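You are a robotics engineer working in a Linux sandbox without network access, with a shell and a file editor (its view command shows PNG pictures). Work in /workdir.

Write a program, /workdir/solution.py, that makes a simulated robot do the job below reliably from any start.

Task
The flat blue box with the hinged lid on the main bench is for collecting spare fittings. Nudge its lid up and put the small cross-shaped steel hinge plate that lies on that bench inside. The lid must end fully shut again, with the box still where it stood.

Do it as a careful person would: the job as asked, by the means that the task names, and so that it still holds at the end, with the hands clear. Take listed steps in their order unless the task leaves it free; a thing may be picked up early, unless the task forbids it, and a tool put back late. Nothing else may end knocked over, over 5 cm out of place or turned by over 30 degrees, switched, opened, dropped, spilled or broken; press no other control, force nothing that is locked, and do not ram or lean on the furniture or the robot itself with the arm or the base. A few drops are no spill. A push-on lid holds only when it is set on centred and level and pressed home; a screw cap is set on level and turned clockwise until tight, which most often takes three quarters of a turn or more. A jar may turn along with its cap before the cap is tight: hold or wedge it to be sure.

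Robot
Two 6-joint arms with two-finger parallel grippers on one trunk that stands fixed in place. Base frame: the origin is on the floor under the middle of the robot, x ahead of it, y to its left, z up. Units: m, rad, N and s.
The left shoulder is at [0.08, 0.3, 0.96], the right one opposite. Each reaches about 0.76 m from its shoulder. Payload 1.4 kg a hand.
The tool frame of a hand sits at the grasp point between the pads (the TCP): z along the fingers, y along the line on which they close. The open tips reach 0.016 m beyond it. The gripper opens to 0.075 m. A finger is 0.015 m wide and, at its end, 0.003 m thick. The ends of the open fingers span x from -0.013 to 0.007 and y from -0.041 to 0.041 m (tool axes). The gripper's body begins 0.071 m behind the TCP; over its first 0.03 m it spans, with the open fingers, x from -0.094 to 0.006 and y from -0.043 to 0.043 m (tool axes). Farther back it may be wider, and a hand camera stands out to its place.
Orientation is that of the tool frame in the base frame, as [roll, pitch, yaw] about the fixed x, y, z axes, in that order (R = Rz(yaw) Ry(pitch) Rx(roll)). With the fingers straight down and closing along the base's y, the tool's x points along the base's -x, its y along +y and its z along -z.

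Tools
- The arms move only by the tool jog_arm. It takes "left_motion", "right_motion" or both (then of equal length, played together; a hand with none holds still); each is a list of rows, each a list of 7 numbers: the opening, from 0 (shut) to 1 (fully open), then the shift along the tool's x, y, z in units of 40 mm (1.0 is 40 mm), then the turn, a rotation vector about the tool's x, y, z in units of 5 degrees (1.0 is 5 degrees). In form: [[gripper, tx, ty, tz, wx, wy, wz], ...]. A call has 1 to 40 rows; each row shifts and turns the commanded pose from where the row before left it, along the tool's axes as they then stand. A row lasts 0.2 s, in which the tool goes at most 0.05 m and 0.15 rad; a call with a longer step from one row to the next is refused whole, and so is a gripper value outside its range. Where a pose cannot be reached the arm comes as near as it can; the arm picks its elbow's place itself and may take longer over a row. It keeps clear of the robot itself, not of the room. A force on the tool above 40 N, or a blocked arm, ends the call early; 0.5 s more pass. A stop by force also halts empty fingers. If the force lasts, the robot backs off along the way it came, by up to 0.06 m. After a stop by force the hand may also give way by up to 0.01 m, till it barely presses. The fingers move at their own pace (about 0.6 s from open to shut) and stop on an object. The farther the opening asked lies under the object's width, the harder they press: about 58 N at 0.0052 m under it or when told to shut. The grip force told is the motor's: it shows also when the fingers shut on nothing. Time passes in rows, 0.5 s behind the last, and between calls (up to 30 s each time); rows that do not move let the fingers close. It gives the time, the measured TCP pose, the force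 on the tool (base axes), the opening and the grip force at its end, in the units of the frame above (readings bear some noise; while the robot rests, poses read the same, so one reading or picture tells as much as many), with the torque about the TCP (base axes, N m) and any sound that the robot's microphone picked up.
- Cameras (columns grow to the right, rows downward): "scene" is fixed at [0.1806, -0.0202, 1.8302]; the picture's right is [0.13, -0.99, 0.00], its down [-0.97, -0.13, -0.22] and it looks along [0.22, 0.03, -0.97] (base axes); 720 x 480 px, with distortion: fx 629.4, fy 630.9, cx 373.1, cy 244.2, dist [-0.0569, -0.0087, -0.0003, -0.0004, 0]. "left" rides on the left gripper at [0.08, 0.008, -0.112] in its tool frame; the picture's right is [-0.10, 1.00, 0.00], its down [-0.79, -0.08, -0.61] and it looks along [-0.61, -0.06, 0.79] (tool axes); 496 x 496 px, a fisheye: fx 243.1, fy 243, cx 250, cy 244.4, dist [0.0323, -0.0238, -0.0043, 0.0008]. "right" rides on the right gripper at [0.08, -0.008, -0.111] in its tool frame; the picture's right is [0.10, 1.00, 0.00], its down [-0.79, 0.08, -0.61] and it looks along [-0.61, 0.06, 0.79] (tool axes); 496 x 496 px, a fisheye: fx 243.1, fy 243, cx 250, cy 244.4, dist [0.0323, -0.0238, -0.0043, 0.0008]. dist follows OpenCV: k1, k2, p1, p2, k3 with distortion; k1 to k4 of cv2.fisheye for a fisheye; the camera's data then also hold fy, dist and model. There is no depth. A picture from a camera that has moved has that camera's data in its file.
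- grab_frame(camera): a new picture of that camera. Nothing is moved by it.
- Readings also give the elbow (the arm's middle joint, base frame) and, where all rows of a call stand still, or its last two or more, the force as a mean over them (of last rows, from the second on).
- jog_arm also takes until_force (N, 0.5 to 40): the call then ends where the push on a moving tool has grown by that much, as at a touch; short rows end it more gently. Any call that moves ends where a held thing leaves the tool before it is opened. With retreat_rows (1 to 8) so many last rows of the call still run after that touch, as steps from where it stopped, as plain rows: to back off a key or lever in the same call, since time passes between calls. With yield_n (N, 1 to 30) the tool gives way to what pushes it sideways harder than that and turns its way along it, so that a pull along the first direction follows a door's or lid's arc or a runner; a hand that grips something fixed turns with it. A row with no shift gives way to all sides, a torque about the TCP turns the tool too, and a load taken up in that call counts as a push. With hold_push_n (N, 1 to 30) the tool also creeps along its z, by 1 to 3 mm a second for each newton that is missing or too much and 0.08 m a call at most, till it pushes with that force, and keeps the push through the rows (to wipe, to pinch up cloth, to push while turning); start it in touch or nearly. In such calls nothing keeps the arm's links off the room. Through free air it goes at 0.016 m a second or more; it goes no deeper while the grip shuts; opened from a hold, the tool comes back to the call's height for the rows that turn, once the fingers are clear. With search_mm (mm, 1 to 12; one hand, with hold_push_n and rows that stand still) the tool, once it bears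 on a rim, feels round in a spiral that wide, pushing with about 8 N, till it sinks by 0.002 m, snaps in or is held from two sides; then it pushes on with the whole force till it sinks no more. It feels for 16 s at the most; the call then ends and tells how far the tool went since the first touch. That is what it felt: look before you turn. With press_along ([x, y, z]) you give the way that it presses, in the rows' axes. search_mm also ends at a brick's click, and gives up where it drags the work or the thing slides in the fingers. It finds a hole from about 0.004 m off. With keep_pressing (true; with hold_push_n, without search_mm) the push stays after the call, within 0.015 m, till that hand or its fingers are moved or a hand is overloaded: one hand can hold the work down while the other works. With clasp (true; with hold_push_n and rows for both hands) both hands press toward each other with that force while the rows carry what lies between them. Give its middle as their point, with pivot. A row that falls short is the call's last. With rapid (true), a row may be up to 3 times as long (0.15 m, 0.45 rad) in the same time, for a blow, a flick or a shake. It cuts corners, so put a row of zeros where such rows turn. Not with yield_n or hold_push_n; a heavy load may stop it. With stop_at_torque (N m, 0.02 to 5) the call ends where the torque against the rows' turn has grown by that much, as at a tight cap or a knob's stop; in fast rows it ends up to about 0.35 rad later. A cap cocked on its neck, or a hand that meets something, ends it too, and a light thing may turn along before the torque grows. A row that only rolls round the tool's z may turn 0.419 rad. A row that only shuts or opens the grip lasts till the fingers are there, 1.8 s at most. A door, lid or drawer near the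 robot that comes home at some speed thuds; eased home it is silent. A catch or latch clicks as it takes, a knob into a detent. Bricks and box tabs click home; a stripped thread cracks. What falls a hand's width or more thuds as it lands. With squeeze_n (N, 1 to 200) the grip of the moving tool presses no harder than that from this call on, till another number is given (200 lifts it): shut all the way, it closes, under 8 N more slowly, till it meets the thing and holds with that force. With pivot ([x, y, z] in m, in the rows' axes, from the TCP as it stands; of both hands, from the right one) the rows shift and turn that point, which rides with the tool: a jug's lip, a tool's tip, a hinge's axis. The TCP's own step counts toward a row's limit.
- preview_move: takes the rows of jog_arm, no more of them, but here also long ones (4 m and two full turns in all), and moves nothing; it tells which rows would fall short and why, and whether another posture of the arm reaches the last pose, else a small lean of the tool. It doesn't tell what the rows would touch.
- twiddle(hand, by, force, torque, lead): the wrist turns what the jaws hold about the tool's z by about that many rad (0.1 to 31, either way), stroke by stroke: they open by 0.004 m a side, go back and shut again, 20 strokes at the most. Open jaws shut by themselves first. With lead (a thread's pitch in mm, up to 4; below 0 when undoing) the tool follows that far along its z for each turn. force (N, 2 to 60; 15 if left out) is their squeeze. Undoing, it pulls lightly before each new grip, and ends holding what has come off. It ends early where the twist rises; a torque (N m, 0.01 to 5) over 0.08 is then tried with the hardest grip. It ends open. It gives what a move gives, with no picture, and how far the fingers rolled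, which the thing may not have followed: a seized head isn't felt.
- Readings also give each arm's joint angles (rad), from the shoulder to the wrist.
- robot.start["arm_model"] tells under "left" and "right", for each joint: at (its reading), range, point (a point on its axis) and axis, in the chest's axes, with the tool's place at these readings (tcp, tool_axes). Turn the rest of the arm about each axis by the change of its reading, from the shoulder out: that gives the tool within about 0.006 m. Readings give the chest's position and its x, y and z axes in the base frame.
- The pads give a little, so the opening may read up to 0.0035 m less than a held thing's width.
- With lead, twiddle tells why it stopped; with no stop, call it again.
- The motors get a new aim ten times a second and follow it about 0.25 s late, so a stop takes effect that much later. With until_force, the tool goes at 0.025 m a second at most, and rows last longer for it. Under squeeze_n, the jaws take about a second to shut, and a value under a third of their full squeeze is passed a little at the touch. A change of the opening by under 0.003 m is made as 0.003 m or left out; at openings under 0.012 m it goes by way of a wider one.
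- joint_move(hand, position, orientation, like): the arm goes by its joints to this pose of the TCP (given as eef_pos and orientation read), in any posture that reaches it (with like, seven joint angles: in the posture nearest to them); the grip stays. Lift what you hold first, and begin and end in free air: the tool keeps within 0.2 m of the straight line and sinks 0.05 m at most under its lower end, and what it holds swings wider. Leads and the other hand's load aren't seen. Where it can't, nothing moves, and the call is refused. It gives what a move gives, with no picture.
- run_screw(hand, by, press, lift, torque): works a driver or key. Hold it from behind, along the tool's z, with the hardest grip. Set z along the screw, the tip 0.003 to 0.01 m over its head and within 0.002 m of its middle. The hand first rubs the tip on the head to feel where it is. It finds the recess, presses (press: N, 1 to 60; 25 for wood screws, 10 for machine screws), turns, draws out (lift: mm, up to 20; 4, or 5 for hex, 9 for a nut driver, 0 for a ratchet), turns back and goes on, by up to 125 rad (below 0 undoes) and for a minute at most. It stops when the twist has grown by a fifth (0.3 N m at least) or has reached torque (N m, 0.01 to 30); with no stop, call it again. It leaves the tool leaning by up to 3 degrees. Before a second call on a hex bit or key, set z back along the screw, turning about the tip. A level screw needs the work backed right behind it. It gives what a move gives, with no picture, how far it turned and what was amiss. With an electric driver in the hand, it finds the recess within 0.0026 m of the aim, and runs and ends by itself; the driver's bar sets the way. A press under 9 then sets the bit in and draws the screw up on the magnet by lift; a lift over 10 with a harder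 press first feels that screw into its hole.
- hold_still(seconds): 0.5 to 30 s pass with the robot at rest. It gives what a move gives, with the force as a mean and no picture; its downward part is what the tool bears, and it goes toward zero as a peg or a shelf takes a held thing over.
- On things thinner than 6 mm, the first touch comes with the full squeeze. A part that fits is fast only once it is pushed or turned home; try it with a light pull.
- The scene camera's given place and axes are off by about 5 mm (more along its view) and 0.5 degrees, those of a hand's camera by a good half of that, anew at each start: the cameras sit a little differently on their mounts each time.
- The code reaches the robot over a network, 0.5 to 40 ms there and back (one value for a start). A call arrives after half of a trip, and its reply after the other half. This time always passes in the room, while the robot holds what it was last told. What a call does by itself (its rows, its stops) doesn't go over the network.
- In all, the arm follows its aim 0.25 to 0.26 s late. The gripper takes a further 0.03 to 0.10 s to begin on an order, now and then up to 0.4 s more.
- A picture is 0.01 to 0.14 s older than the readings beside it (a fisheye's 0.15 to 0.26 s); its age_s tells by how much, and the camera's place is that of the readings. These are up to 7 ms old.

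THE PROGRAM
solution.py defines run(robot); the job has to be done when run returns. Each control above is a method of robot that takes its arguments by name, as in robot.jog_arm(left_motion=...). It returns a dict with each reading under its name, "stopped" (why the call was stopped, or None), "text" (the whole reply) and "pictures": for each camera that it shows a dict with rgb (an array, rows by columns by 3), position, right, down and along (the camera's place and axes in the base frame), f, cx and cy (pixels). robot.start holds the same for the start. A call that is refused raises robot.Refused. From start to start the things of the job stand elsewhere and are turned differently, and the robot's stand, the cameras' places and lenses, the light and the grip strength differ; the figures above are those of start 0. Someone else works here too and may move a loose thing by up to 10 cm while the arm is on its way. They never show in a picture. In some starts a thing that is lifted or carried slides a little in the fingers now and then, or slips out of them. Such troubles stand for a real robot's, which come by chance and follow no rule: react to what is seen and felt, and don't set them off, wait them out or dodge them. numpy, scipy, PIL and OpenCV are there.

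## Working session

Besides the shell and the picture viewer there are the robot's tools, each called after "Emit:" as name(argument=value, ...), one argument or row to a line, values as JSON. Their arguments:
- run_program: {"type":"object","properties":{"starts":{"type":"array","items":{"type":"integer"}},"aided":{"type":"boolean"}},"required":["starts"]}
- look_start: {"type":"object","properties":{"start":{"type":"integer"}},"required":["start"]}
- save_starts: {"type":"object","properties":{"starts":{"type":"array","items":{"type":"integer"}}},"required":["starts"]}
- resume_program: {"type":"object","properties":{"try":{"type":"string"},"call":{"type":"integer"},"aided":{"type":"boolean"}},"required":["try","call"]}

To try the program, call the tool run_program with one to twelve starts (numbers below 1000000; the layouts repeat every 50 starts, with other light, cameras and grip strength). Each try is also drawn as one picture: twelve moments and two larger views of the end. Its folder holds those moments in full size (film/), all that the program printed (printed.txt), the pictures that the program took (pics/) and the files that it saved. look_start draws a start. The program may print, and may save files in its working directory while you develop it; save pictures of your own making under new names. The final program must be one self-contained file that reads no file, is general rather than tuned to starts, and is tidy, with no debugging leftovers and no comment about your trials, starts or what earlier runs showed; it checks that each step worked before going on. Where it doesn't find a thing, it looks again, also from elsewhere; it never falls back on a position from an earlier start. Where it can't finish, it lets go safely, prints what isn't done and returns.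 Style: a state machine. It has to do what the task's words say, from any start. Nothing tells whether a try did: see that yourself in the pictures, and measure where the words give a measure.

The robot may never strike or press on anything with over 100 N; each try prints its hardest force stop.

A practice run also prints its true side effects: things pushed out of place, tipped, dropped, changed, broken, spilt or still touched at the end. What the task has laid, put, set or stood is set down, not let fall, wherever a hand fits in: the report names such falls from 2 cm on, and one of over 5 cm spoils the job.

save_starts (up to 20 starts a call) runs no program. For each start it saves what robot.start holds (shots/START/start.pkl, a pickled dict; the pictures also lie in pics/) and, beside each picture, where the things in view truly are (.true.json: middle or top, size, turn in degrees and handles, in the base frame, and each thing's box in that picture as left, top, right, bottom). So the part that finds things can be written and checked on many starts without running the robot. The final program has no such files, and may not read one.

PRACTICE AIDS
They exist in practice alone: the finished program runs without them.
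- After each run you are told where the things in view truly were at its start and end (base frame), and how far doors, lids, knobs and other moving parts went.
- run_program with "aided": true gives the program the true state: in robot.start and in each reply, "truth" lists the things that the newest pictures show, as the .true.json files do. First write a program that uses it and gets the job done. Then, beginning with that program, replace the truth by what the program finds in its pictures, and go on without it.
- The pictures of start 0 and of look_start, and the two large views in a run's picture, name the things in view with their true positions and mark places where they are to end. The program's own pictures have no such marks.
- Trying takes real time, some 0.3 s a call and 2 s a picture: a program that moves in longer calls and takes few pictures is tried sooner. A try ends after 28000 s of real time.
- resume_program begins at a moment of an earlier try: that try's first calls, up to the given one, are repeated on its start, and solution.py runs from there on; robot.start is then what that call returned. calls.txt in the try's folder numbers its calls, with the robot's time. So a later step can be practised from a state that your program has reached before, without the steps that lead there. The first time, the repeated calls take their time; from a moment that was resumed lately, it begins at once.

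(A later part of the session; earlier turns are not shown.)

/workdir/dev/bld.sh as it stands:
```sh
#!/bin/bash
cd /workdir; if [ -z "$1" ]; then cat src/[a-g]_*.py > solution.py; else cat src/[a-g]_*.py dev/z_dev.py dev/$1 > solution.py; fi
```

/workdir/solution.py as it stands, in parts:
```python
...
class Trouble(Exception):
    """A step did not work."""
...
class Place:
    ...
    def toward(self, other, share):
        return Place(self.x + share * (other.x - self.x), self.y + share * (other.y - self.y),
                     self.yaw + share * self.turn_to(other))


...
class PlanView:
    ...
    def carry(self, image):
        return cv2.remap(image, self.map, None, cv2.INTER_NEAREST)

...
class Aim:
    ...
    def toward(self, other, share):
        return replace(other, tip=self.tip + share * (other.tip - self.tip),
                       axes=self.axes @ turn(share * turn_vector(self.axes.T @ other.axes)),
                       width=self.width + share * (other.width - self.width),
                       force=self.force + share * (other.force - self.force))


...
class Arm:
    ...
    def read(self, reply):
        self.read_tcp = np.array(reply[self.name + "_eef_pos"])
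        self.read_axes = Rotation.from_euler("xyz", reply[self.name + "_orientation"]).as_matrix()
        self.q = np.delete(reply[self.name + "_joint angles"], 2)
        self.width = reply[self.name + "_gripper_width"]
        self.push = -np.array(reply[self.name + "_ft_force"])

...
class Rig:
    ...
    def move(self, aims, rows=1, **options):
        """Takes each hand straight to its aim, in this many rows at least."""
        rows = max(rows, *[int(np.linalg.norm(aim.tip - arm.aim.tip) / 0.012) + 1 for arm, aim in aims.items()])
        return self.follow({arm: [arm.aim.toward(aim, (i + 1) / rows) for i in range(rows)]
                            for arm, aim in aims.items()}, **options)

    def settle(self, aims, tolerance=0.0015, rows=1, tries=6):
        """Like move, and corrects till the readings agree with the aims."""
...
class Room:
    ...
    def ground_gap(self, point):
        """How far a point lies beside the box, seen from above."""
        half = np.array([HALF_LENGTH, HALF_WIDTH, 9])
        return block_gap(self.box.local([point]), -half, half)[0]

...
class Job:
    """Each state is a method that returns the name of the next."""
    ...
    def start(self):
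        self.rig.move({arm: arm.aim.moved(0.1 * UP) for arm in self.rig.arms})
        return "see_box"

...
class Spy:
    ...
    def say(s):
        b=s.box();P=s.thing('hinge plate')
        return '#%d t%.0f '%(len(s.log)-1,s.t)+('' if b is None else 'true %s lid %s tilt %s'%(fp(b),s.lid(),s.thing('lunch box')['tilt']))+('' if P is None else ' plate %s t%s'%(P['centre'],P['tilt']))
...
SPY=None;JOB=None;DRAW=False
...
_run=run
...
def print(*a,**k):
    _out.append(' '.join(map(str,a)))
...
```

```bash
cd /workdir; cat > dev/x11.py <<'E'
GAPS=[0.045,0.025,0.012,0.0]
def main(robot):
    pick=int(abs(robot.start['pictures']['scene']['position'][0])*1e4)%len(GAPS);gap=GAPS[pick];done=[];old=Job.put_plate;seq=[]
    def put(s):
        arm=s.carry.grasp.arm
        if done or s.room.ground_gap(s.carry.put.tip)>0: return old(s)
        s.carried_in=True;done.append(1)
        for a,b in zip(s.carry.way,s.carry.way[1:]):
            s.trail.append(b)
            if s.room.ground_gap(b.tip)<gap:
                c=min((a.toward(b,t) for t in np.linspace(0,1,21)),key=lambda c:abs(s.room.ground_gap(c.tip)-gap))
                s.rig.settle({arm:c},.004);s.rig.move({arm:replace(c,width=.07)},4);s.rig.move({arm:c},4)
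                raise Trouble('test drop at gap %.3f'%gap)
            s.rig.settle({arm:b},.004)
    Job.put_plate=put;st=Job.step
    def step(s,state):
        k=len(SPY.log);r=st(s,state);print('>',state,k,SPY.say())
        if done and state not in('see_box','see_plate','recover'): seq.append(state)
        return r
    Job.step=step
    try: _run(robot)
    finally: builtins.print(' '.join(seq))
E
dev/bld.sh x11.py; python -c "import ast;ast.parse(open('solution.py').read())"
```

```text
(no output)
```

Emit:
run_program(
  starts=[4007,4010,4033,4016,4020,4036],
  aided=true,
)

```text
start 4007: the program ran to its end; ended at 699 s after 584 calls; force stops 1, the hardest at 40 N; side effects: none; picture: runs/096_start4007/film.png
truly, at the start (base frame, m): hinge plate middle [0.597, 0.305, 0.884], turned -111.0 degrees; round knob middle [0.635, -0.245, 0.892], turned 90.0 degrees; lunch box middle [0.535, -0.075, 0.901], turned -59.0 degrees; lunch box lid middle [0.533, -0.076, 0.947], turned to -0.0 degrees (shut 0.0, open 105.0); freshly glued block middle [0.51, 0.64, 0.905], turned -88.0 degrees; freshly glued block middle [0.57, 0.64, 0.905], turned -90.0 degrees; dark pine sample middle [0.675, 0.59, 0.89], turned -87.0 degrees; filled trim board middle [0.8, -0.4, 0.889], turned -88.0 degrees; middle runner screw middle [0.84, 0.3, 0.91], slid to 0.0 (shut 0.0, open 0.014); pale pine sample middle [0.75, 0.58, 0.89], turned -90.0 degrees
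truly, at the end (base frame, m): freshly glued block middle [0.51, 0.64, 0.905], turned -88.0 degrees; freshly glued block middle [0.57, 0.64, 0.905], turned -90.0 degrees; freshly filled sample board middle [0.55, -0.78, 0.889], turned -93.0 degrees; vice handle middle [0.395, 0.85, 0.875], turned to -0.0 degrees (shut 0.0, open 1440.0); dark pine sample middle [0.675, 0.59, 0.89], turned -87.0 degrees; vice jaw middle [0.491, 0.85, 0.959], slid to -0.0 (shut 0.0, open 0.024); round knob middle [0.635, -0.245, 0.892], turned 90.0 degrees
truly, parts that move: lunch box lid turns from 0 (shut) to 105 (open) degrees: -0 at the start, -0 to 105 on the way, -0 at the end; middle runner screw slides from 0 (shut) to 14 (open) mm: 0 at the start, 0 to 0 on the way, 0 at the end; vice handle turns from 0 (shut) to 1440 (open) degrees: -0 at the start, -0 to -0 on the way, -0 at the end; vice jaw slides from 0 (shut) to 24 (open) mm: -0 at the start, -0 to -0 on the way, -0 at the end; left runner screw slides from 0 (shut) to 14 (open) mm: 0 at the start, 0 to 0 on the way, 0 at the end; cordless drill chuck turns from 0 (shut) to 360 (open) degrees: 0 at the start, 0 to 0 on the way, 0 at the end; moisture meter switch turns from -25 (shut) to 25 (open) degrees: -25 at the start, -25 to -25 on the way, -25 at the end
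put_plate lower_lid move_box_aside pick_plate put_plate bring_box raise_lid pick_plate pick_plate put_plate lower_lid press_lid return_box return_box return_box
put_plate: test drop at gap 0.000 / pick_plate: the plate is no longer where it was / !! 513 stopped in row 3 (left hand): the force on the tool passed its  / Done: the plate is in the box, which is shut and stands where it stood / end #584 t699  cpu 51

start 4010: the program ran to its end; ended at 469 s after 372 calls; force stops 0; side effects: none; picture: runs/096_start4010/film.png
truly, at the start (base frame, m): hinge plate middle [0.587, 0.249, 0.884], turned -81.0 degrees; lunch box top [0.566, -0.087, 0.884], turned 14.0 degrees; round knob middle [0.585, -0.391, 0.892], turned 90.0 degrees; freshly glued block middle [0.46, 0.59, 0.905], turned -88.0 degrees; lunch box middle [0.566, -0.087, 0.901], turned 14.0 degrees; lunch box lid middle [0.567, -0.09, 0.947], turned to -0.0 degrees (shut 0.0, open 105.0); freshly glued block middle [0.52, 0.59, 0.905], turned -90.0 degrees; dark pine sample middle [0.625, 0.54, 0.89], turned -87.0 degrees
truly, at the end (base frame, m): freshly glued block middle [0.46, 0.59, 0.905], turned -88.0 degrees; freshly glued block middle [0.52, 0.59, 0.905], turned -90.0 degrees; round knob middle [0.585, -0.391, 0.892], turned 90.0 degrees; vice jaw middle [0.441, 0.8, 0.959], slid to -0.0 (shut 0.0, open 0.024); dark pine sample middle [0.625, 0.54, 0.89], turned -87.0 degrees; pale pine sample middle [0.7, 0.53, 0.89], turned -90.0 degrees; freshly filled sample board middle [0.5, -0.83, 0.889], turned -93.0 degrees
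truly, parts that move: lunch box lid turns from 0 (shut) to 105 (open) degrees: -0 at the start, -0 to 105 on the way, -0 at the end; vice handle turns from 0 (shut) to 1440 (open) degrees: -0 at the start, -0 to -0 on the way, -0 at the end; vice jaw slides from 0 (shut) to 24 (open) mm: -0 at the start, -0 to -0 on the way, -0 at the end; cordless drill chuck turns from 0 (shut) to 360 (open) degrees: 0 at the start, 0 to 0 on the way, 0 at the end; glue gun switch turns from -25 (shut) to 25 (open) degrees: -25 at the start, -25 to -25 on the way, -25 at the end; glue gun trigger slides from 0 (shut) to 9 (open) mm: -0 at the start, -0 to -0 on the way, -0 at the end; right runner screw slides from 0 (shut) to 14 (open) mm: 14 at the start, 14 to 14 on the way, 14 at the end; middle runner screw slides from 0 (shut) to 14 (open) mm: 0 at the start, 0 to 0 on the way, 0 at the end
put_plate pick_plate put_plate lower_lid press_lid return_box return_box return_box return_box
put_plate: test drop at gap 0.045 / Done: the plate is in the box, which is shut and stands where it stood / end #372 t469  cpu 31

start 4033: the program ran to its end; ended at 578 s after 418 calls; force stops 1, the hardest at 40 N; side effects: hinge plate was dropped, not set down; picture: runs/096_start4033/film.png
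truly, at the start (base frame, m): hinge plate middle [0.601, 0.394, 0.884], turned 1.0 degrees; lunch box top [0.638, -0.001, 0.884], turned -100.0 degrees; round knob middle [0.635, -0.212, 0.892], turned 90.0 degrees; freshly glued block middle [0.51, 0.64, 0.905], turned -88.0 degrees; vice handle middle [0.395, 0.85, 0.875], turned to -0.0 degrees (shut 0.0, open 1440.0); freshly glued block middle [0.57, 0.64, 0.905], turned -90.0 degrees; vice jaw middle [0.491, 0.85, 0.959], slid to -0.0 (shut 0.0, open 0.024); lunch box middle [0.638, -0.001, 0.901], turned -100.0 degrees; lunch box lid middle [0.635, -0.001, 0.947], turned to -0.0 degrees (shut 0.0, open 105.0); filled trim board middle [0.8, -0.4, 0.889], turned -88.0 degrees; dark pine sample middle [0.675, 0.59, 0.89], turned -87.0 degrees
truly, at the end (base frame, m): hinge plate middle [0.558, 0.143, 0.884], turned -11.0 degrees; freshly glued block middle [0.51, 0.64, 0.905], turned -88.0 degrees; freshly glued block middle [0.57, 0.64, 0.905], turned -90.0 degrees; vice handle middle [0.395, 0.85, 0.875], turned to -0.0 degrees (shut 0.0, open 1440.0); dark pine sample middle [0.675, 0.59, 0.89], turned -87.0 degrees; freshly filled sample board middle [0.55, -0.78, 0.889], turned -93.0 degrees; vice jaw middle [0.491, 0.85, 0.959], slid to -0.0 (shut 0.0, open 0.024)
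truly, parts that move: vice handle turns from 0 (shut) to 1440 (open) degrees: -0 at the start, -0 to -0 on the way, -0 at the end; vice jaw slides from 0 (shut) to 24 (open) mm: -0 at the start, -0 to -0 on the way, -0 at the end; lunch box lid turns from 0 (shut) to 105 (open) degrees: -0 at the start, -0 to 105 on the way, -0 at the end; right runner screw slides from 0 (shut) to 14 (open) mm: 14 at the start, 14 to 14 on the way, 14 at the end; middle runner screw slides from 0 (shut) to 14 (open) mm: 0 at the start, 0 to 0 on the way, 0 at the end; left runner screw slides from 0 (shut) to 14 (open) mm: 0 at the start, 0 to 0 on the way, 0 at the end; cordless drill chuck turns from 0 (shut) to 360 (open) degrees: 0 at the start, 0 to 0 on the way, 0 at the end; moisture meter switch turns from -25 (shut) to 25 (open) degrees: -25 at the start, -25 to -25 on the way, -25 at the end
put_plate pick_plate pick_plate pick_plate pick_plate pick_plate pick_plate pick_plate pick_plate pick_plate pick_plate pick_plate lower_lid press_lid return_box return_box
 plate is no longer where it was / pick_plate: the plate is no longer where it was / pick_plate: the plate is no longer where it was / pick_plate: the plate is no longer where it was / pick_plate: the plate is no longer where it was / pick_plate: the plate is no longer where it was / pick_plate: the plate is no longer where it was / pick_plate: the plate is no longer where it was / pick_plate: the plate is no longer where it was / !! 370 stopped in row 3 (right hand): the force on the tool passed its / Not done: the plate is not in the box / end #418 t578  plate [0.558, 0.143, 0.884] t0 cpu 46

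start 4016: the program ran to its end; ended at 543 s after 393 calls; force stops 0; side effects: hinge plate tipped; picture: runs/096_start4016/film.png
truly, at the start (base frame, m): hinge plate middle [0.485, 0.206, 0.884], turned 51.0 degrees; round knob middle [0.635, -0.328, 0.892], turned 90.0 degrees; lunch box middle [0.559, -0.052, 0.901], turned -27.0 degrees; lunch box lid middle [0.558, -0.054, 0.947], turned to -0.0 degrees (shut 0.0, open 105.0); freshly glued block middle [0.51, 0.64, 0.905], turned -88.0 degrees; freshly glued block middle [0.57, 0.64, 0.905], turned -90.0 degrees; dark pine sample middle [0.675, 0.59, 0.89], turned -87.0 degrees; filled trim board middle [0.8, -0.4, 0.889], turned -88.0 degrees; middle runner screw middle [0.84, 0.3, 0.91], slid to 0.0 (shut 0.0, open 0.014); pale pine sample middle [0.75, 0.58, 0.89], turned -90.0 degrees
truly, at the end (base frame, m): hinge plate middle [0.469, 0.125, 0.884], turned 12.0 degrees; freshly glued block middle [0.51, 0.64, 0.905], turned -88.0 degrees; round knob middle [0.635, -0.328, 0.892], turned 90.0 degrees; dark pine sample middle [0.675, 0.59, 0.89], turned -87.0 degrees; freshly filled sample board middle [0.55, -0.78, 0.889], turned -93.0 degrees
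truly, parts that move: lunch box lid turns from 0 (shut) to 105 (open) degrees: -0 at the start, -0 to 105 on the way, -0 at the end; middle runner screw slides from 0 (shut) to 14 (open) mm: 0 at the start, 0 to 0 on the way, 0 at the end; right runner screw slides from 0 (shut) to 14 (open) mm: 14 at the start, 14 to 14 on the way, 14 at the end; left runner screw slides from 0 (shut) to 14 (open) mm: 0 at the start, 0 to 0 on the way, 0 at the end; vice handle turns from 0 (shut) to 1440 (open) degrees: -0 at the start, -0 to -0 on the way, -0 at the end; vice jaw slides from 0 (shut) to 24 (open) mm: -0 at the start, -0 to -0 on the way, -0 at the end
put_plate pick_plate pick_plate pick_plate pick_plate pick_plate pick_plate pick_plate pick_plate pick_plate pick_plate pick_plate lower_lid press_lid return_box return_box return_box
000 / pick_plate: the plate is no longer where it was / pick_plate: the plate is no longer where it was / pick_plate: the plate is no longer where it was / pick_plate: the plate is no longer where it was / pick_plate: the plate is no longer where it was / pick_plate: the plate is no longer where it was / pick_plate: the plate is no longer where it was / pick_plate: the plate is no longer where it was / pick_plate: the plate is no longer where it was / pick_plate: the plate is no longer where it was / Not done: the plate is not in the box / end #393 t543  plate [0.469, 0.125, 0.884] t180 cpu 49

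start 4020: the program ran to its end; ended at 470 s after 373 calls; force stops 0; side effects: hinge plate tipped; picture: runs/096_start4020/film.png
truly, at the start (base frame, m): hinge plate middle [0.462, 0.393, 0.884], turned 121.0 degrees; lunch box top [0.433, -0.078, 0.884], turned 124.0 degrees; freshly glued block middle [0.41, 0.59, 0.905], turned -88.0 degrees; vice handle middle [0.295, 0.8, 0.875], turned to -0.0 degrees (shut 0.0, open 1440.0); round knob middle [0.535, -0.252, 0.892], turned 90.0 degrees; freshly glued block middle [0.47, 0.59, 0.905], turned -90.0 degrees; lunch box middle [0.433, -0.078, 0.901], turned 124.0 degrees; vice jaw middle [0.391, 0.8, 0.959], slid to -0.0 (shut 0.0, open 0.024); lunch box lid middle [0.435, -0.076, 0.947], turned to -0.0 degrees (shut 0.0, open 105.0); dark pine sample middle [0.575, 0.54, 0.89], turned -87.0 degrees; pale pine sample middle [0.65, 0.53, 0.89], turned -90.0 degrees; filled trim board middle [0.7, -0.45, 0.889], turned -88.0 degrees
truly, at the end (base frame, m): hinge plate middle [0.465, -0.154, 0.888], turned -150.0 degrees; freshly glued block middle [0.41, 0.59, 0.905], turned -88.0 degrees; freshly glued block middle [0.47, 0.59, 0.905], turned -90.0 degrees; dark pine sample middle [0.575, 0.54, 0.89], turned -87.0 degrees; round knob middle [0.535, -0.252, 0.892], turned 90.0 degrees; vice jaw middle [0.391, 0.8, 0.959], slid to -0.0 (shut 0.0, open 0.024); vice handle middle [0.295, 0.8, 0.875], turned to -0.0 degrees (shut 0.0, open 1440.0); pale pine sample middle [0.65, 0.53, 0.89], turned -90.0 degrees; lunch box lid middle [0.438, -0.081, 0.947], turned to -0.0 degrees (shut 0.0, open 105.0); freshly filled sample board middle [0.45, -0.83, 0.889], turned -93.0 degrees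; lunch box middle [0.436, -0.083, 0.902], turned 126.0 degrees; filled trim board middle [0.7, -0.45, 0.889], turned -88.0 degrees; mitred return piece middle [0.67, -0.65, 0.889], turned -90.0 degrees
truly, parts that move: vice handle turns from 0 (shut) to 1440 (open) degrees: -0 at the start, -0 to -0 on the way, -0 at the end; vice jaw slides from 0 (shut) to 24 (open) mm: -0 at the start, -0 to -0 on the way, -0 at the end; lunch box lid turns from 0 (shut) to 105 (open) degrees: -0 at the start, -0 to 105 on the way, -0 at the end; right runner screw slides from 0 (shut) to 14 (open) mm: 14 at the start, 14 to 14 on the way, 14 at the end; cordless drill chuck turns from 0 (shut) to 360 (open) degrees: 0 at the start, 0 to 0 on the way, 0 at the end; middle runner screw slides from 0 (shut) to 14 (open) mm: 0 at the start, 0 to 0 on the way, 0 at the end; left runner screw slides from 0 (shut) to 14 (open) mm: 0 at the start, 0 to 0 on the way, 0 at the end; cordless screwdriver chuck turns from 0 (shut) to 360 (open) degrees: -0 at the start, -0 to -0 on the way, -0 at the end
put_plate lower_lid press_lid return_box return_box return_box return_box return_box
pick_plate: the plate is no longer where it was / put_plate: test drop at gap 0.012 / Done: the plate is in the box, which is shut and stands where it stood / end #373 t470 true (436 -83 -54.4) lid -0.0 tilt 0 cpu 35

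start 4036: the program ran to its end; ended at 383 s after 320 calls; force stops 0; side effects: none; picture: runs/096_start4036/film.png
truly, at the start (base frame, m): hinge plate middle [0.43, 0.224, 0.884], turned 160.0 degrees; round knob middle [0.529, -0.35, 0.892], turned 90.0 degrees; lunch box middle [0.488, -0.094, 0.901], turned -102.0 degrees; lunch box lid middle [0.485, -0.093, 0.947], turned to -0.0 degrees (shut 0.0, open 105.0); freshly glued block middle [0.46, 0.69, 0.905], turned -88.0 degrees; filled trim board middle [0.75, -0.35, 0.889], turned -88.0 degrees; freshly glued block middle [0.52, 0.69, 0.905], turned -90.0 degrees
truly, at the end (base frame, m): round knob middle [0.529, -0.35, 0.892], turned 90.0 degrees; freshly glued block middle [0.52, 0.69, 0.905], turned -90.0 degrees; freshly filled sample board middle [0.5, -0.73, 0.889], turned -93.0 degrees; dark pine sample middle [0.625, 0.64, 0.89], turned -87.0 degrees; lunch box lid middle [0.489, -0.096, 0.947], turned to -0.0 degrees (shut 0.0, open 105.0); lunch box middle [0.492, -0.097, 0.902], turned -103.0 degrees
truly, parts that move: lunch box lid turns from 0 (shut) to 105 (open) degrees: -0 at the start, -0 to 105 on the way, -0 at the end; middle runner screw slides from 0 (shut) to 14 (open) mm: 0 at the start, 0 to 0 on the way, 0 at the end; left runner screw slides from 0 (shut) to 14 (open) mm: 0 at the start, 0 to 0 on the way, 0 at the end; glue gun switch turns from -25 (shut) to 25 (open) degrees: -25 at the start, -25 to -25 on the way, -25 at the end; cordless drill chuck turns from 0 (shut) to 360 (open) degrees: 0 at the start, 0 to 0 on the way, 0 at the end; glue gun trigger slides from 0 (shut) to 9 (open) mm: -0 at the start, -0 to -0 on the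 way, -0 at the end; right runner screw slides from 0 (shut) to 14 (open) mm: 14 at the start, 14 to 14 on the way, 14 at the end
put_plate pick_plate put_plate lower_lid press_lid return_box
!! 180 stopped in row 4 (left hand): the held thing left the tool; the / put_plate: a hand was stopped (stopped in row 4 (left hand): the held  / Done: the plate is in the box, which is shut and stands where it stood / end #320 t383 true (492 -97 76.7) lid -0.0 tilt 0 cpu 26
```

```bash
cd /workdir; dev/bld.sh; md5sum solution.py; diff solution.py dev/cand_092.py; for s in 4033 4016 4036 4007; do echo "== $s"; grep -v '^> \(see_box\|see_plate\|recover\)' runs/096_start$s/full.txt | cut -c1-170 | awk '!(/no longer/ && n++>2)' | tail -32; done
```

```text
7024cc4c56a6f1671d71473778bdfb73  solution.py
1641c1641
<         The upper fingers rise with the lid, and the lower ones leave above the rim: else the box comes along."""
---
>         The upper fingers rise with the lid, and the lower ones rise as they leave the rim: else the box comes along."""
1649c1649
<         self.swing_lid([(41, FORK_IN), (33, FORK_IN), (25, FORK_IN), (18, -0.015), (14, -0.009), (12, -0.002)])
---
>         self.swing_lid([(degrees, FORK_IN) for degrees in range(41, 16, -8)] + [(11, -0.014), (7, -0.008), (4, -0.003)])
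== 4033
> start 1 #1 t2 true (638 -1 79.6) lid -0.0 tilt 0 plate [0.601, 0.394, 0.884] t0
> bring_box 4 #23 t33 true (517 -3 -268.3) lid -0.0 tilt 0 plate [0.601, 0.394, 0.884] t0
> unlatch 26 #62 t81 true (518 -2 -268.9) lid 2.6 tilt 0 plate [0.601, 0.394, 0.884] t0
> raise_lid 65 #114 t142 true (520 5 -268.9) lid 105.0 tilt 0 plate [0.601, 0.394, 0.884] t0
pick_plate: the plate is no longer where it was
> pick_plate 117 #123 t155 true (520 5 -268.9) lid 105.0 tilt 0 plate [0.64, 0.362, 0.884] t0
> pick_plate 129 #165 t201 true (520 5 -268.9) lid 105.0 tilt 0 plate [0.64, 0.363, 0.901] t0
put_plate: test drop at gap 0.045
> put_plate 166 #175 t214 true (520 5 -268.9) lid 105.0 tilt 0 plate [0.558, 0.143, 0.884] t0
pick_plate: the plate is no longer where it was
> pick_plate 180 #188 t235 true (520 5 -268.9) lid 105.0 tilt 0 plate [0.558, 0.143, 0.884] t0
pick_plate: the plate is no longer where it was
> pick_plate 194 #203 t259 true (520 5 -268.9) lid 105.0 tilt 0 plate [0.558, 0.143, 0.884] t0
> pick_plate 209 #220 t284 true (520 5 -268.9) lid 105.0 tilt 0 plate [0.558, 0.143, 0.884] t0
> pick_plate 225 #233 t306 true (520 5 -268.9) lid 105.0 tilt 0 plate [0.558, 0.143, 0.884] t0
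> pick_plate 239 #248 t329 true (520 5 -268.9) lid 105.0 tilt 0 plate [0.558, 0.143, 0.884] t0
> pick_plate 254 #265 t354 true (520 5 -268.9) lid 105.0 tilt 0 plate [0.558, 0.143, 0.884] t0
> pick_plate 270 #280 t377 true (520 5 -268.9) lid 105.0 tilt 0 plate [0.558, 0.143, 0.884] t0
> pick_plate 285 #293 t399 true (520 5 -268.9) lid 105.0 tilt 0 plate [0.558, 0.143, 0.884] t0
> pick_plate 299 #307 t422 true (520 5 -268.9) lid 105.0 tilt 0 plate [0.558, 0.143, 0.884] t0
> pick_plate 313 #321 t445 true (520 5 -268.9) lid 105.0 tilt 0 plate [0.558, 0.143, 0.884] t0
> pick_plate 327 #326 t453  plate [0.558, 0.143, 0.884] t0
> lower_lid 328 #359 t487 true (520 5 -268.9) lid 2.6 tilt 0 plate [0.558, 0.143, 0.884] t0
!! 370 stopped in row 3 (right hand): the force on the tool passed its limit at 40 N (the readings are from []
    370 heard: click
> press_lid 362 #379 t518 true (521 6 -268.9) lid -0.0 tilt 0 plate [0.558, 0.143, 0.884] t0
> return_box 382 #397 t545 true (646 0 79.0) lid -0.0 tilt 0 plate [0.558, 0.143, 0.884] t0
> return_box 400 #416 t573 true (639 0 79.6) lid -0.0 tilt 0 plate [0.558, 0.143, 0.884] t0
Not done: the plate is not in the box
end #418 t578  plate [0.558, 0.143, 0.884] t0 cpu 46
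== 4016
> start 1 #1 t2 true (559 -52 -207.3) lid -0.0 tilt 0 plate [0.485, 0.206, 0.884] t0
pick_plate: the plate is no longer where it was
> pick_plate 4 #12 t18 true (559 -52 -207.3) lid -0.0 tilt 0 plate [0.508, 0.283, 0.884] t0
> bring_box 17 #39 t51 true (514 5 -207.3) lid -0.0 tilt 0 plate [0.508, 0.283, 0.884] t0
> bring_box 42 #61 t81 true (511 -8 -267.1) lid -0.0 tilt 0 plate [0.508, 0.283, 0.884] t0
> unlatch 64 #96 t122 true (515 -7 -267.1) lid 2.6 tilt 0 plate [0.508, 0.283, 0.884] t0
> raise_lid 99 #151 t184 true (519 -13 -266.6) lid 105.0 tilt 0 plate [0.508, 0.283, 0.884] t0
> pick_plate 154 #185 t221 true (519 -13 -266.6) lid 105.0 tilt 0 plate [0.511, 0.284, 0.898] t1
put_plate: test drop at gap 0.000
> put_plate 186 #193 t232 true (519 -13 -266.6) lid 105.0 tilt 0 plate [0.502, 0.101, 0.941] t9
pick_plate: the plate is no longer where it was
> pick_plate 198 #203 t249 true (519 -13 -266.6) lid 105.0 tilt 0 plate [0.502, 0.101, 0.941] t9
pick_plate: the plate is no longer where it was
> pick_plate 206 #211 t264 true (519 -13 -266.6) lid 105.0 tilt 0 plate [0.502, 0.101, 0.941] t9
> pick_plate 214 #219 t280 true (519 -13 -266.6) lid 105.0 tilt 0 plate [0.502, 0.101, 0.941] t9
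> pick_plate 222 #227 t296 true (519 -13 -266.6) lid 105.0 tilt 0 plate [0.502, 0.101, 0.941] t9
> pick_plate 230 #235 t312 true (519 -13 -266.6) lid 105.0 tilt 0 plate [0.502, 0.101, 0.941] t9
> pick_plate 238 #243 t327 true (519 -13 -266.6) lid 105.0 tilt 0 plate [0.502, 0.101, 0.941] t9
> pick_plate 246 #251 t343 true (519 -13 -266.6) lid 105.0 tilt 0 plate [0.502, 0.101, 0.941] t9
> pick_plate 254 #259 t359 true (519 -13 -266.6) lid 105.0 tilt 0 plate [0.502, 0.101, 0.941] t9
> pick_plate 262 #267 t375 true (519 -13 -266.6) lid 105.0 tilt 0 plate [0.502, 0.101, 0.941] t9
> pick_plate 270 #275 t390 true (519 -13 -266.6) lid 105.0 tilt 0 plate [0.502, 0.101, 0.941] t9
> pick_plate 278 #277 t396 true (519 -13 -266.6) lid 105.0 tilt 0 plate [0.502, 0.101, 0.941] t9
> lower_lid 279 #313 t430 true (519 -13 -266.6) lid 105.0 tilt 0 plate [0.502, 0.101, 0.941] t9
    323 heard: click
> press_lid 316 #329 t458 true (519 -13 -266.6) lid 105.0 tilt 0 plate [0.502, 0.101, 0.941] t9
> return_box 332 #349 t484 true (514 9 -210.2) lid -0.0 tilt 0 plate [0.469, 0.125, 0.884] t180
> return_box 352 #370 t511 true (566 -52 -207.3) lid -0.0 tilt 0 plate [0.469, 0.125, 0.884] t180
> return_box 373 #391 t538 true (561 -53 -208.6) lid -0.0 tilt 0 plate [0.469, 0.125, 0.884] t180
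Not done: the plate is not in the box
end #393 t543  plate [0.469, 0.125, 0.884] t180 cpu 49
== 4036
> start 1 #1 t2 true (488 -94 77.9) lid -0.0 tilt 0 plate [0.43, 0.224, 0.884] t0
> pick_plate 4 #22 t27 true (488 -94 77.9) lid -0.0 tilt 0 plate [0.432, 0.227, 0.896] t2
> put_plate 23 #41 t46 true (488 -94 77.9) lid -0.0 tilt 0 plate [0.471, 0.312, 0.884] t0
> bring_box 44 #63 t74 true (481 7 -267.1) lid -0.0 tilt 0 plate [0.471, 0.312, 0.884] t0
> unlatch 66 #98 t116 true (484 9 -267.1) lid 2.6 tilt 0 plate [0.471, 0.312, 0.884] t0
> raise_lid 101 #148 t175 true (488 14 -267.1) lid 105.0 tilt 0 plate [0.471, 0.312, 0.884] t0
> pick_plate 151 #177 t209 true (488 14 -267.1) lid 105.0 tilt 0 plate [0.468, 0.316, 0.897] t1
!! 180 stopped in row 4 (left hand): the held thing left the tool; the commanded pose is now the measured o []
put_plate: a hand was stopped (stopped in row 4 (left hand): the held thing left the tool; the commanded pose is now the measured one)
> put_plate 178 #180 t212 true (488 14 -267.1) lid 105.0 tilt 0 plate [0.463, 0.239, 0.884] t0
> pick_plate 187 #218 t256 true (488 14 -267.1) lid 105.0 tilt 0 plate [0.462, 0.239, 0.897] t0
> put_plate 219 #243 t281 true (488 14 -267.1) lid 105.0 tilt 0 plate [0.476, 0.044, 0.888] t0
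> lower_lid 246 #277 t318 true (489 14 -267.1) lid 2.6 tilt 0 plate [0.477, 0.044, 0.888] t0
    287 heard: click
> press_lid 280 #293 t347 true (490 14 -267.1) lid -0.0 tilt 0
> return_box 296 #318 t378 true (492 -97 76.7) lid -0.0 tilt 0
Done: the plate is in the box, which is shut and stands where it stood.
end #320 t383 true (492 -97 76.7) lid -0.0 tilt 0 cpu 26
== 4007
> start 1 #1 t2 true (535 -75 -238.8) lid -0.0 tilt 0 plate [0.597, 0.305, 0.884] t0
> bring_box 4 #23 t29 true (516 1 -238.1) lid -0.0 tilt 0 plate [0.597, 0.305, 0.884] t0
> bring_box 26 #43 t57 true (518 -11 88.3) lid -0.0 tilt 0 plate [0.597, 0.305, 0.884] t0
> unlatch 46 #80 t100 true (518 -11 88.3) lid 2.6 tilt 0 plate [0.597, 0.305, 0.884] t0
> raise_lid 83 #127 t152 true (519 -10 88.3) lid 105.0 tilt 0 plate [0.597, 0.305, 0.884] t0
> pick_plate 130 #165 t192 true (519 -10 88.3) lid 105.0 tilt 0 plate [0.591, 0.307, 0.895] t1
put_plate: test drop at gap 0.000
> put_plate 166 #175 t206 true (519 -10 88.3) lid 105.0 tilt 0 plate [0.509, 0.107, 0.898] t64
> lower_lid 201 #235 t275 true (519 -10 88.9) lid 2.6 tilt 0 plate [0.509, 0.107, 0.898] t62
> move_box_aside 260 #280 t331 true (520 -75 87.7) lid 2.6 tilt 0 plate [0.511, 0.1, 0.884] t0
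> pick_plate 283 #308 t366 true (520 -75 87.7) lid 2.6 tilt 0 plate [0.515, 0.099, 0.922] t0
> put_plate 309 #327 t385 true (520 -75 87.7) lid 2.6 tilt 0 plate [0.564, 0.237, 0.884] t0
> bring_box 330 #348 t414 true (519 2 -268.9) lid 2.6 tilt 0 plate [0.564, 0.237, 0.884] t0
> raise_lid 351 #400 t471 true (522 11 -270.0) lid 105.0 tilt 0 plate [0.564, 0.237, 0.884] t0
pick_plate: the plate is no longer where it was
> pick_plate 403 #405 t482 true (522 11 -270.0) lid 105.0 tilt 0 plate [0.614, 0.281, 0.884] t0
> pick_plate 408 #441 t521 true (522 11 -270.0) lid 105.0 tilt 0 plate [0.612, 0.281, 0.893] t1
> put_plate 442 #468 t548 true (522 11 -270.0) lid 105.0 tilt 0 plate [0.505, 0.042, 0.888] t0
> lower_lid 471 #502 t585 true (522 11 -270.0) lid 2.6 tilt 0 plate [0.505, 0.042, 0.888] t0
!! 513 stopped in row 3 (left hand): the force on the tool passed its limit at 40 N (the readings are from  []
    513 heard: click
> press_lid 505 #522 t616 true (524 12 -269.4) lid -0.0 tilt 0
> return_box 525 #542 t642 true (517 0 -236.8) lid -0.0 tilt 0
> return_box 545 #563 t669 true (542 -80 -240.6) lid -0.0 tilt 0
> return_box 566 #582 t694 true (539 -73 -236.8) lid -0.0 tilt 0
Done: the plate is in the box, which is shut and stands where it stood.
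end #584 t699  cpu 51
```

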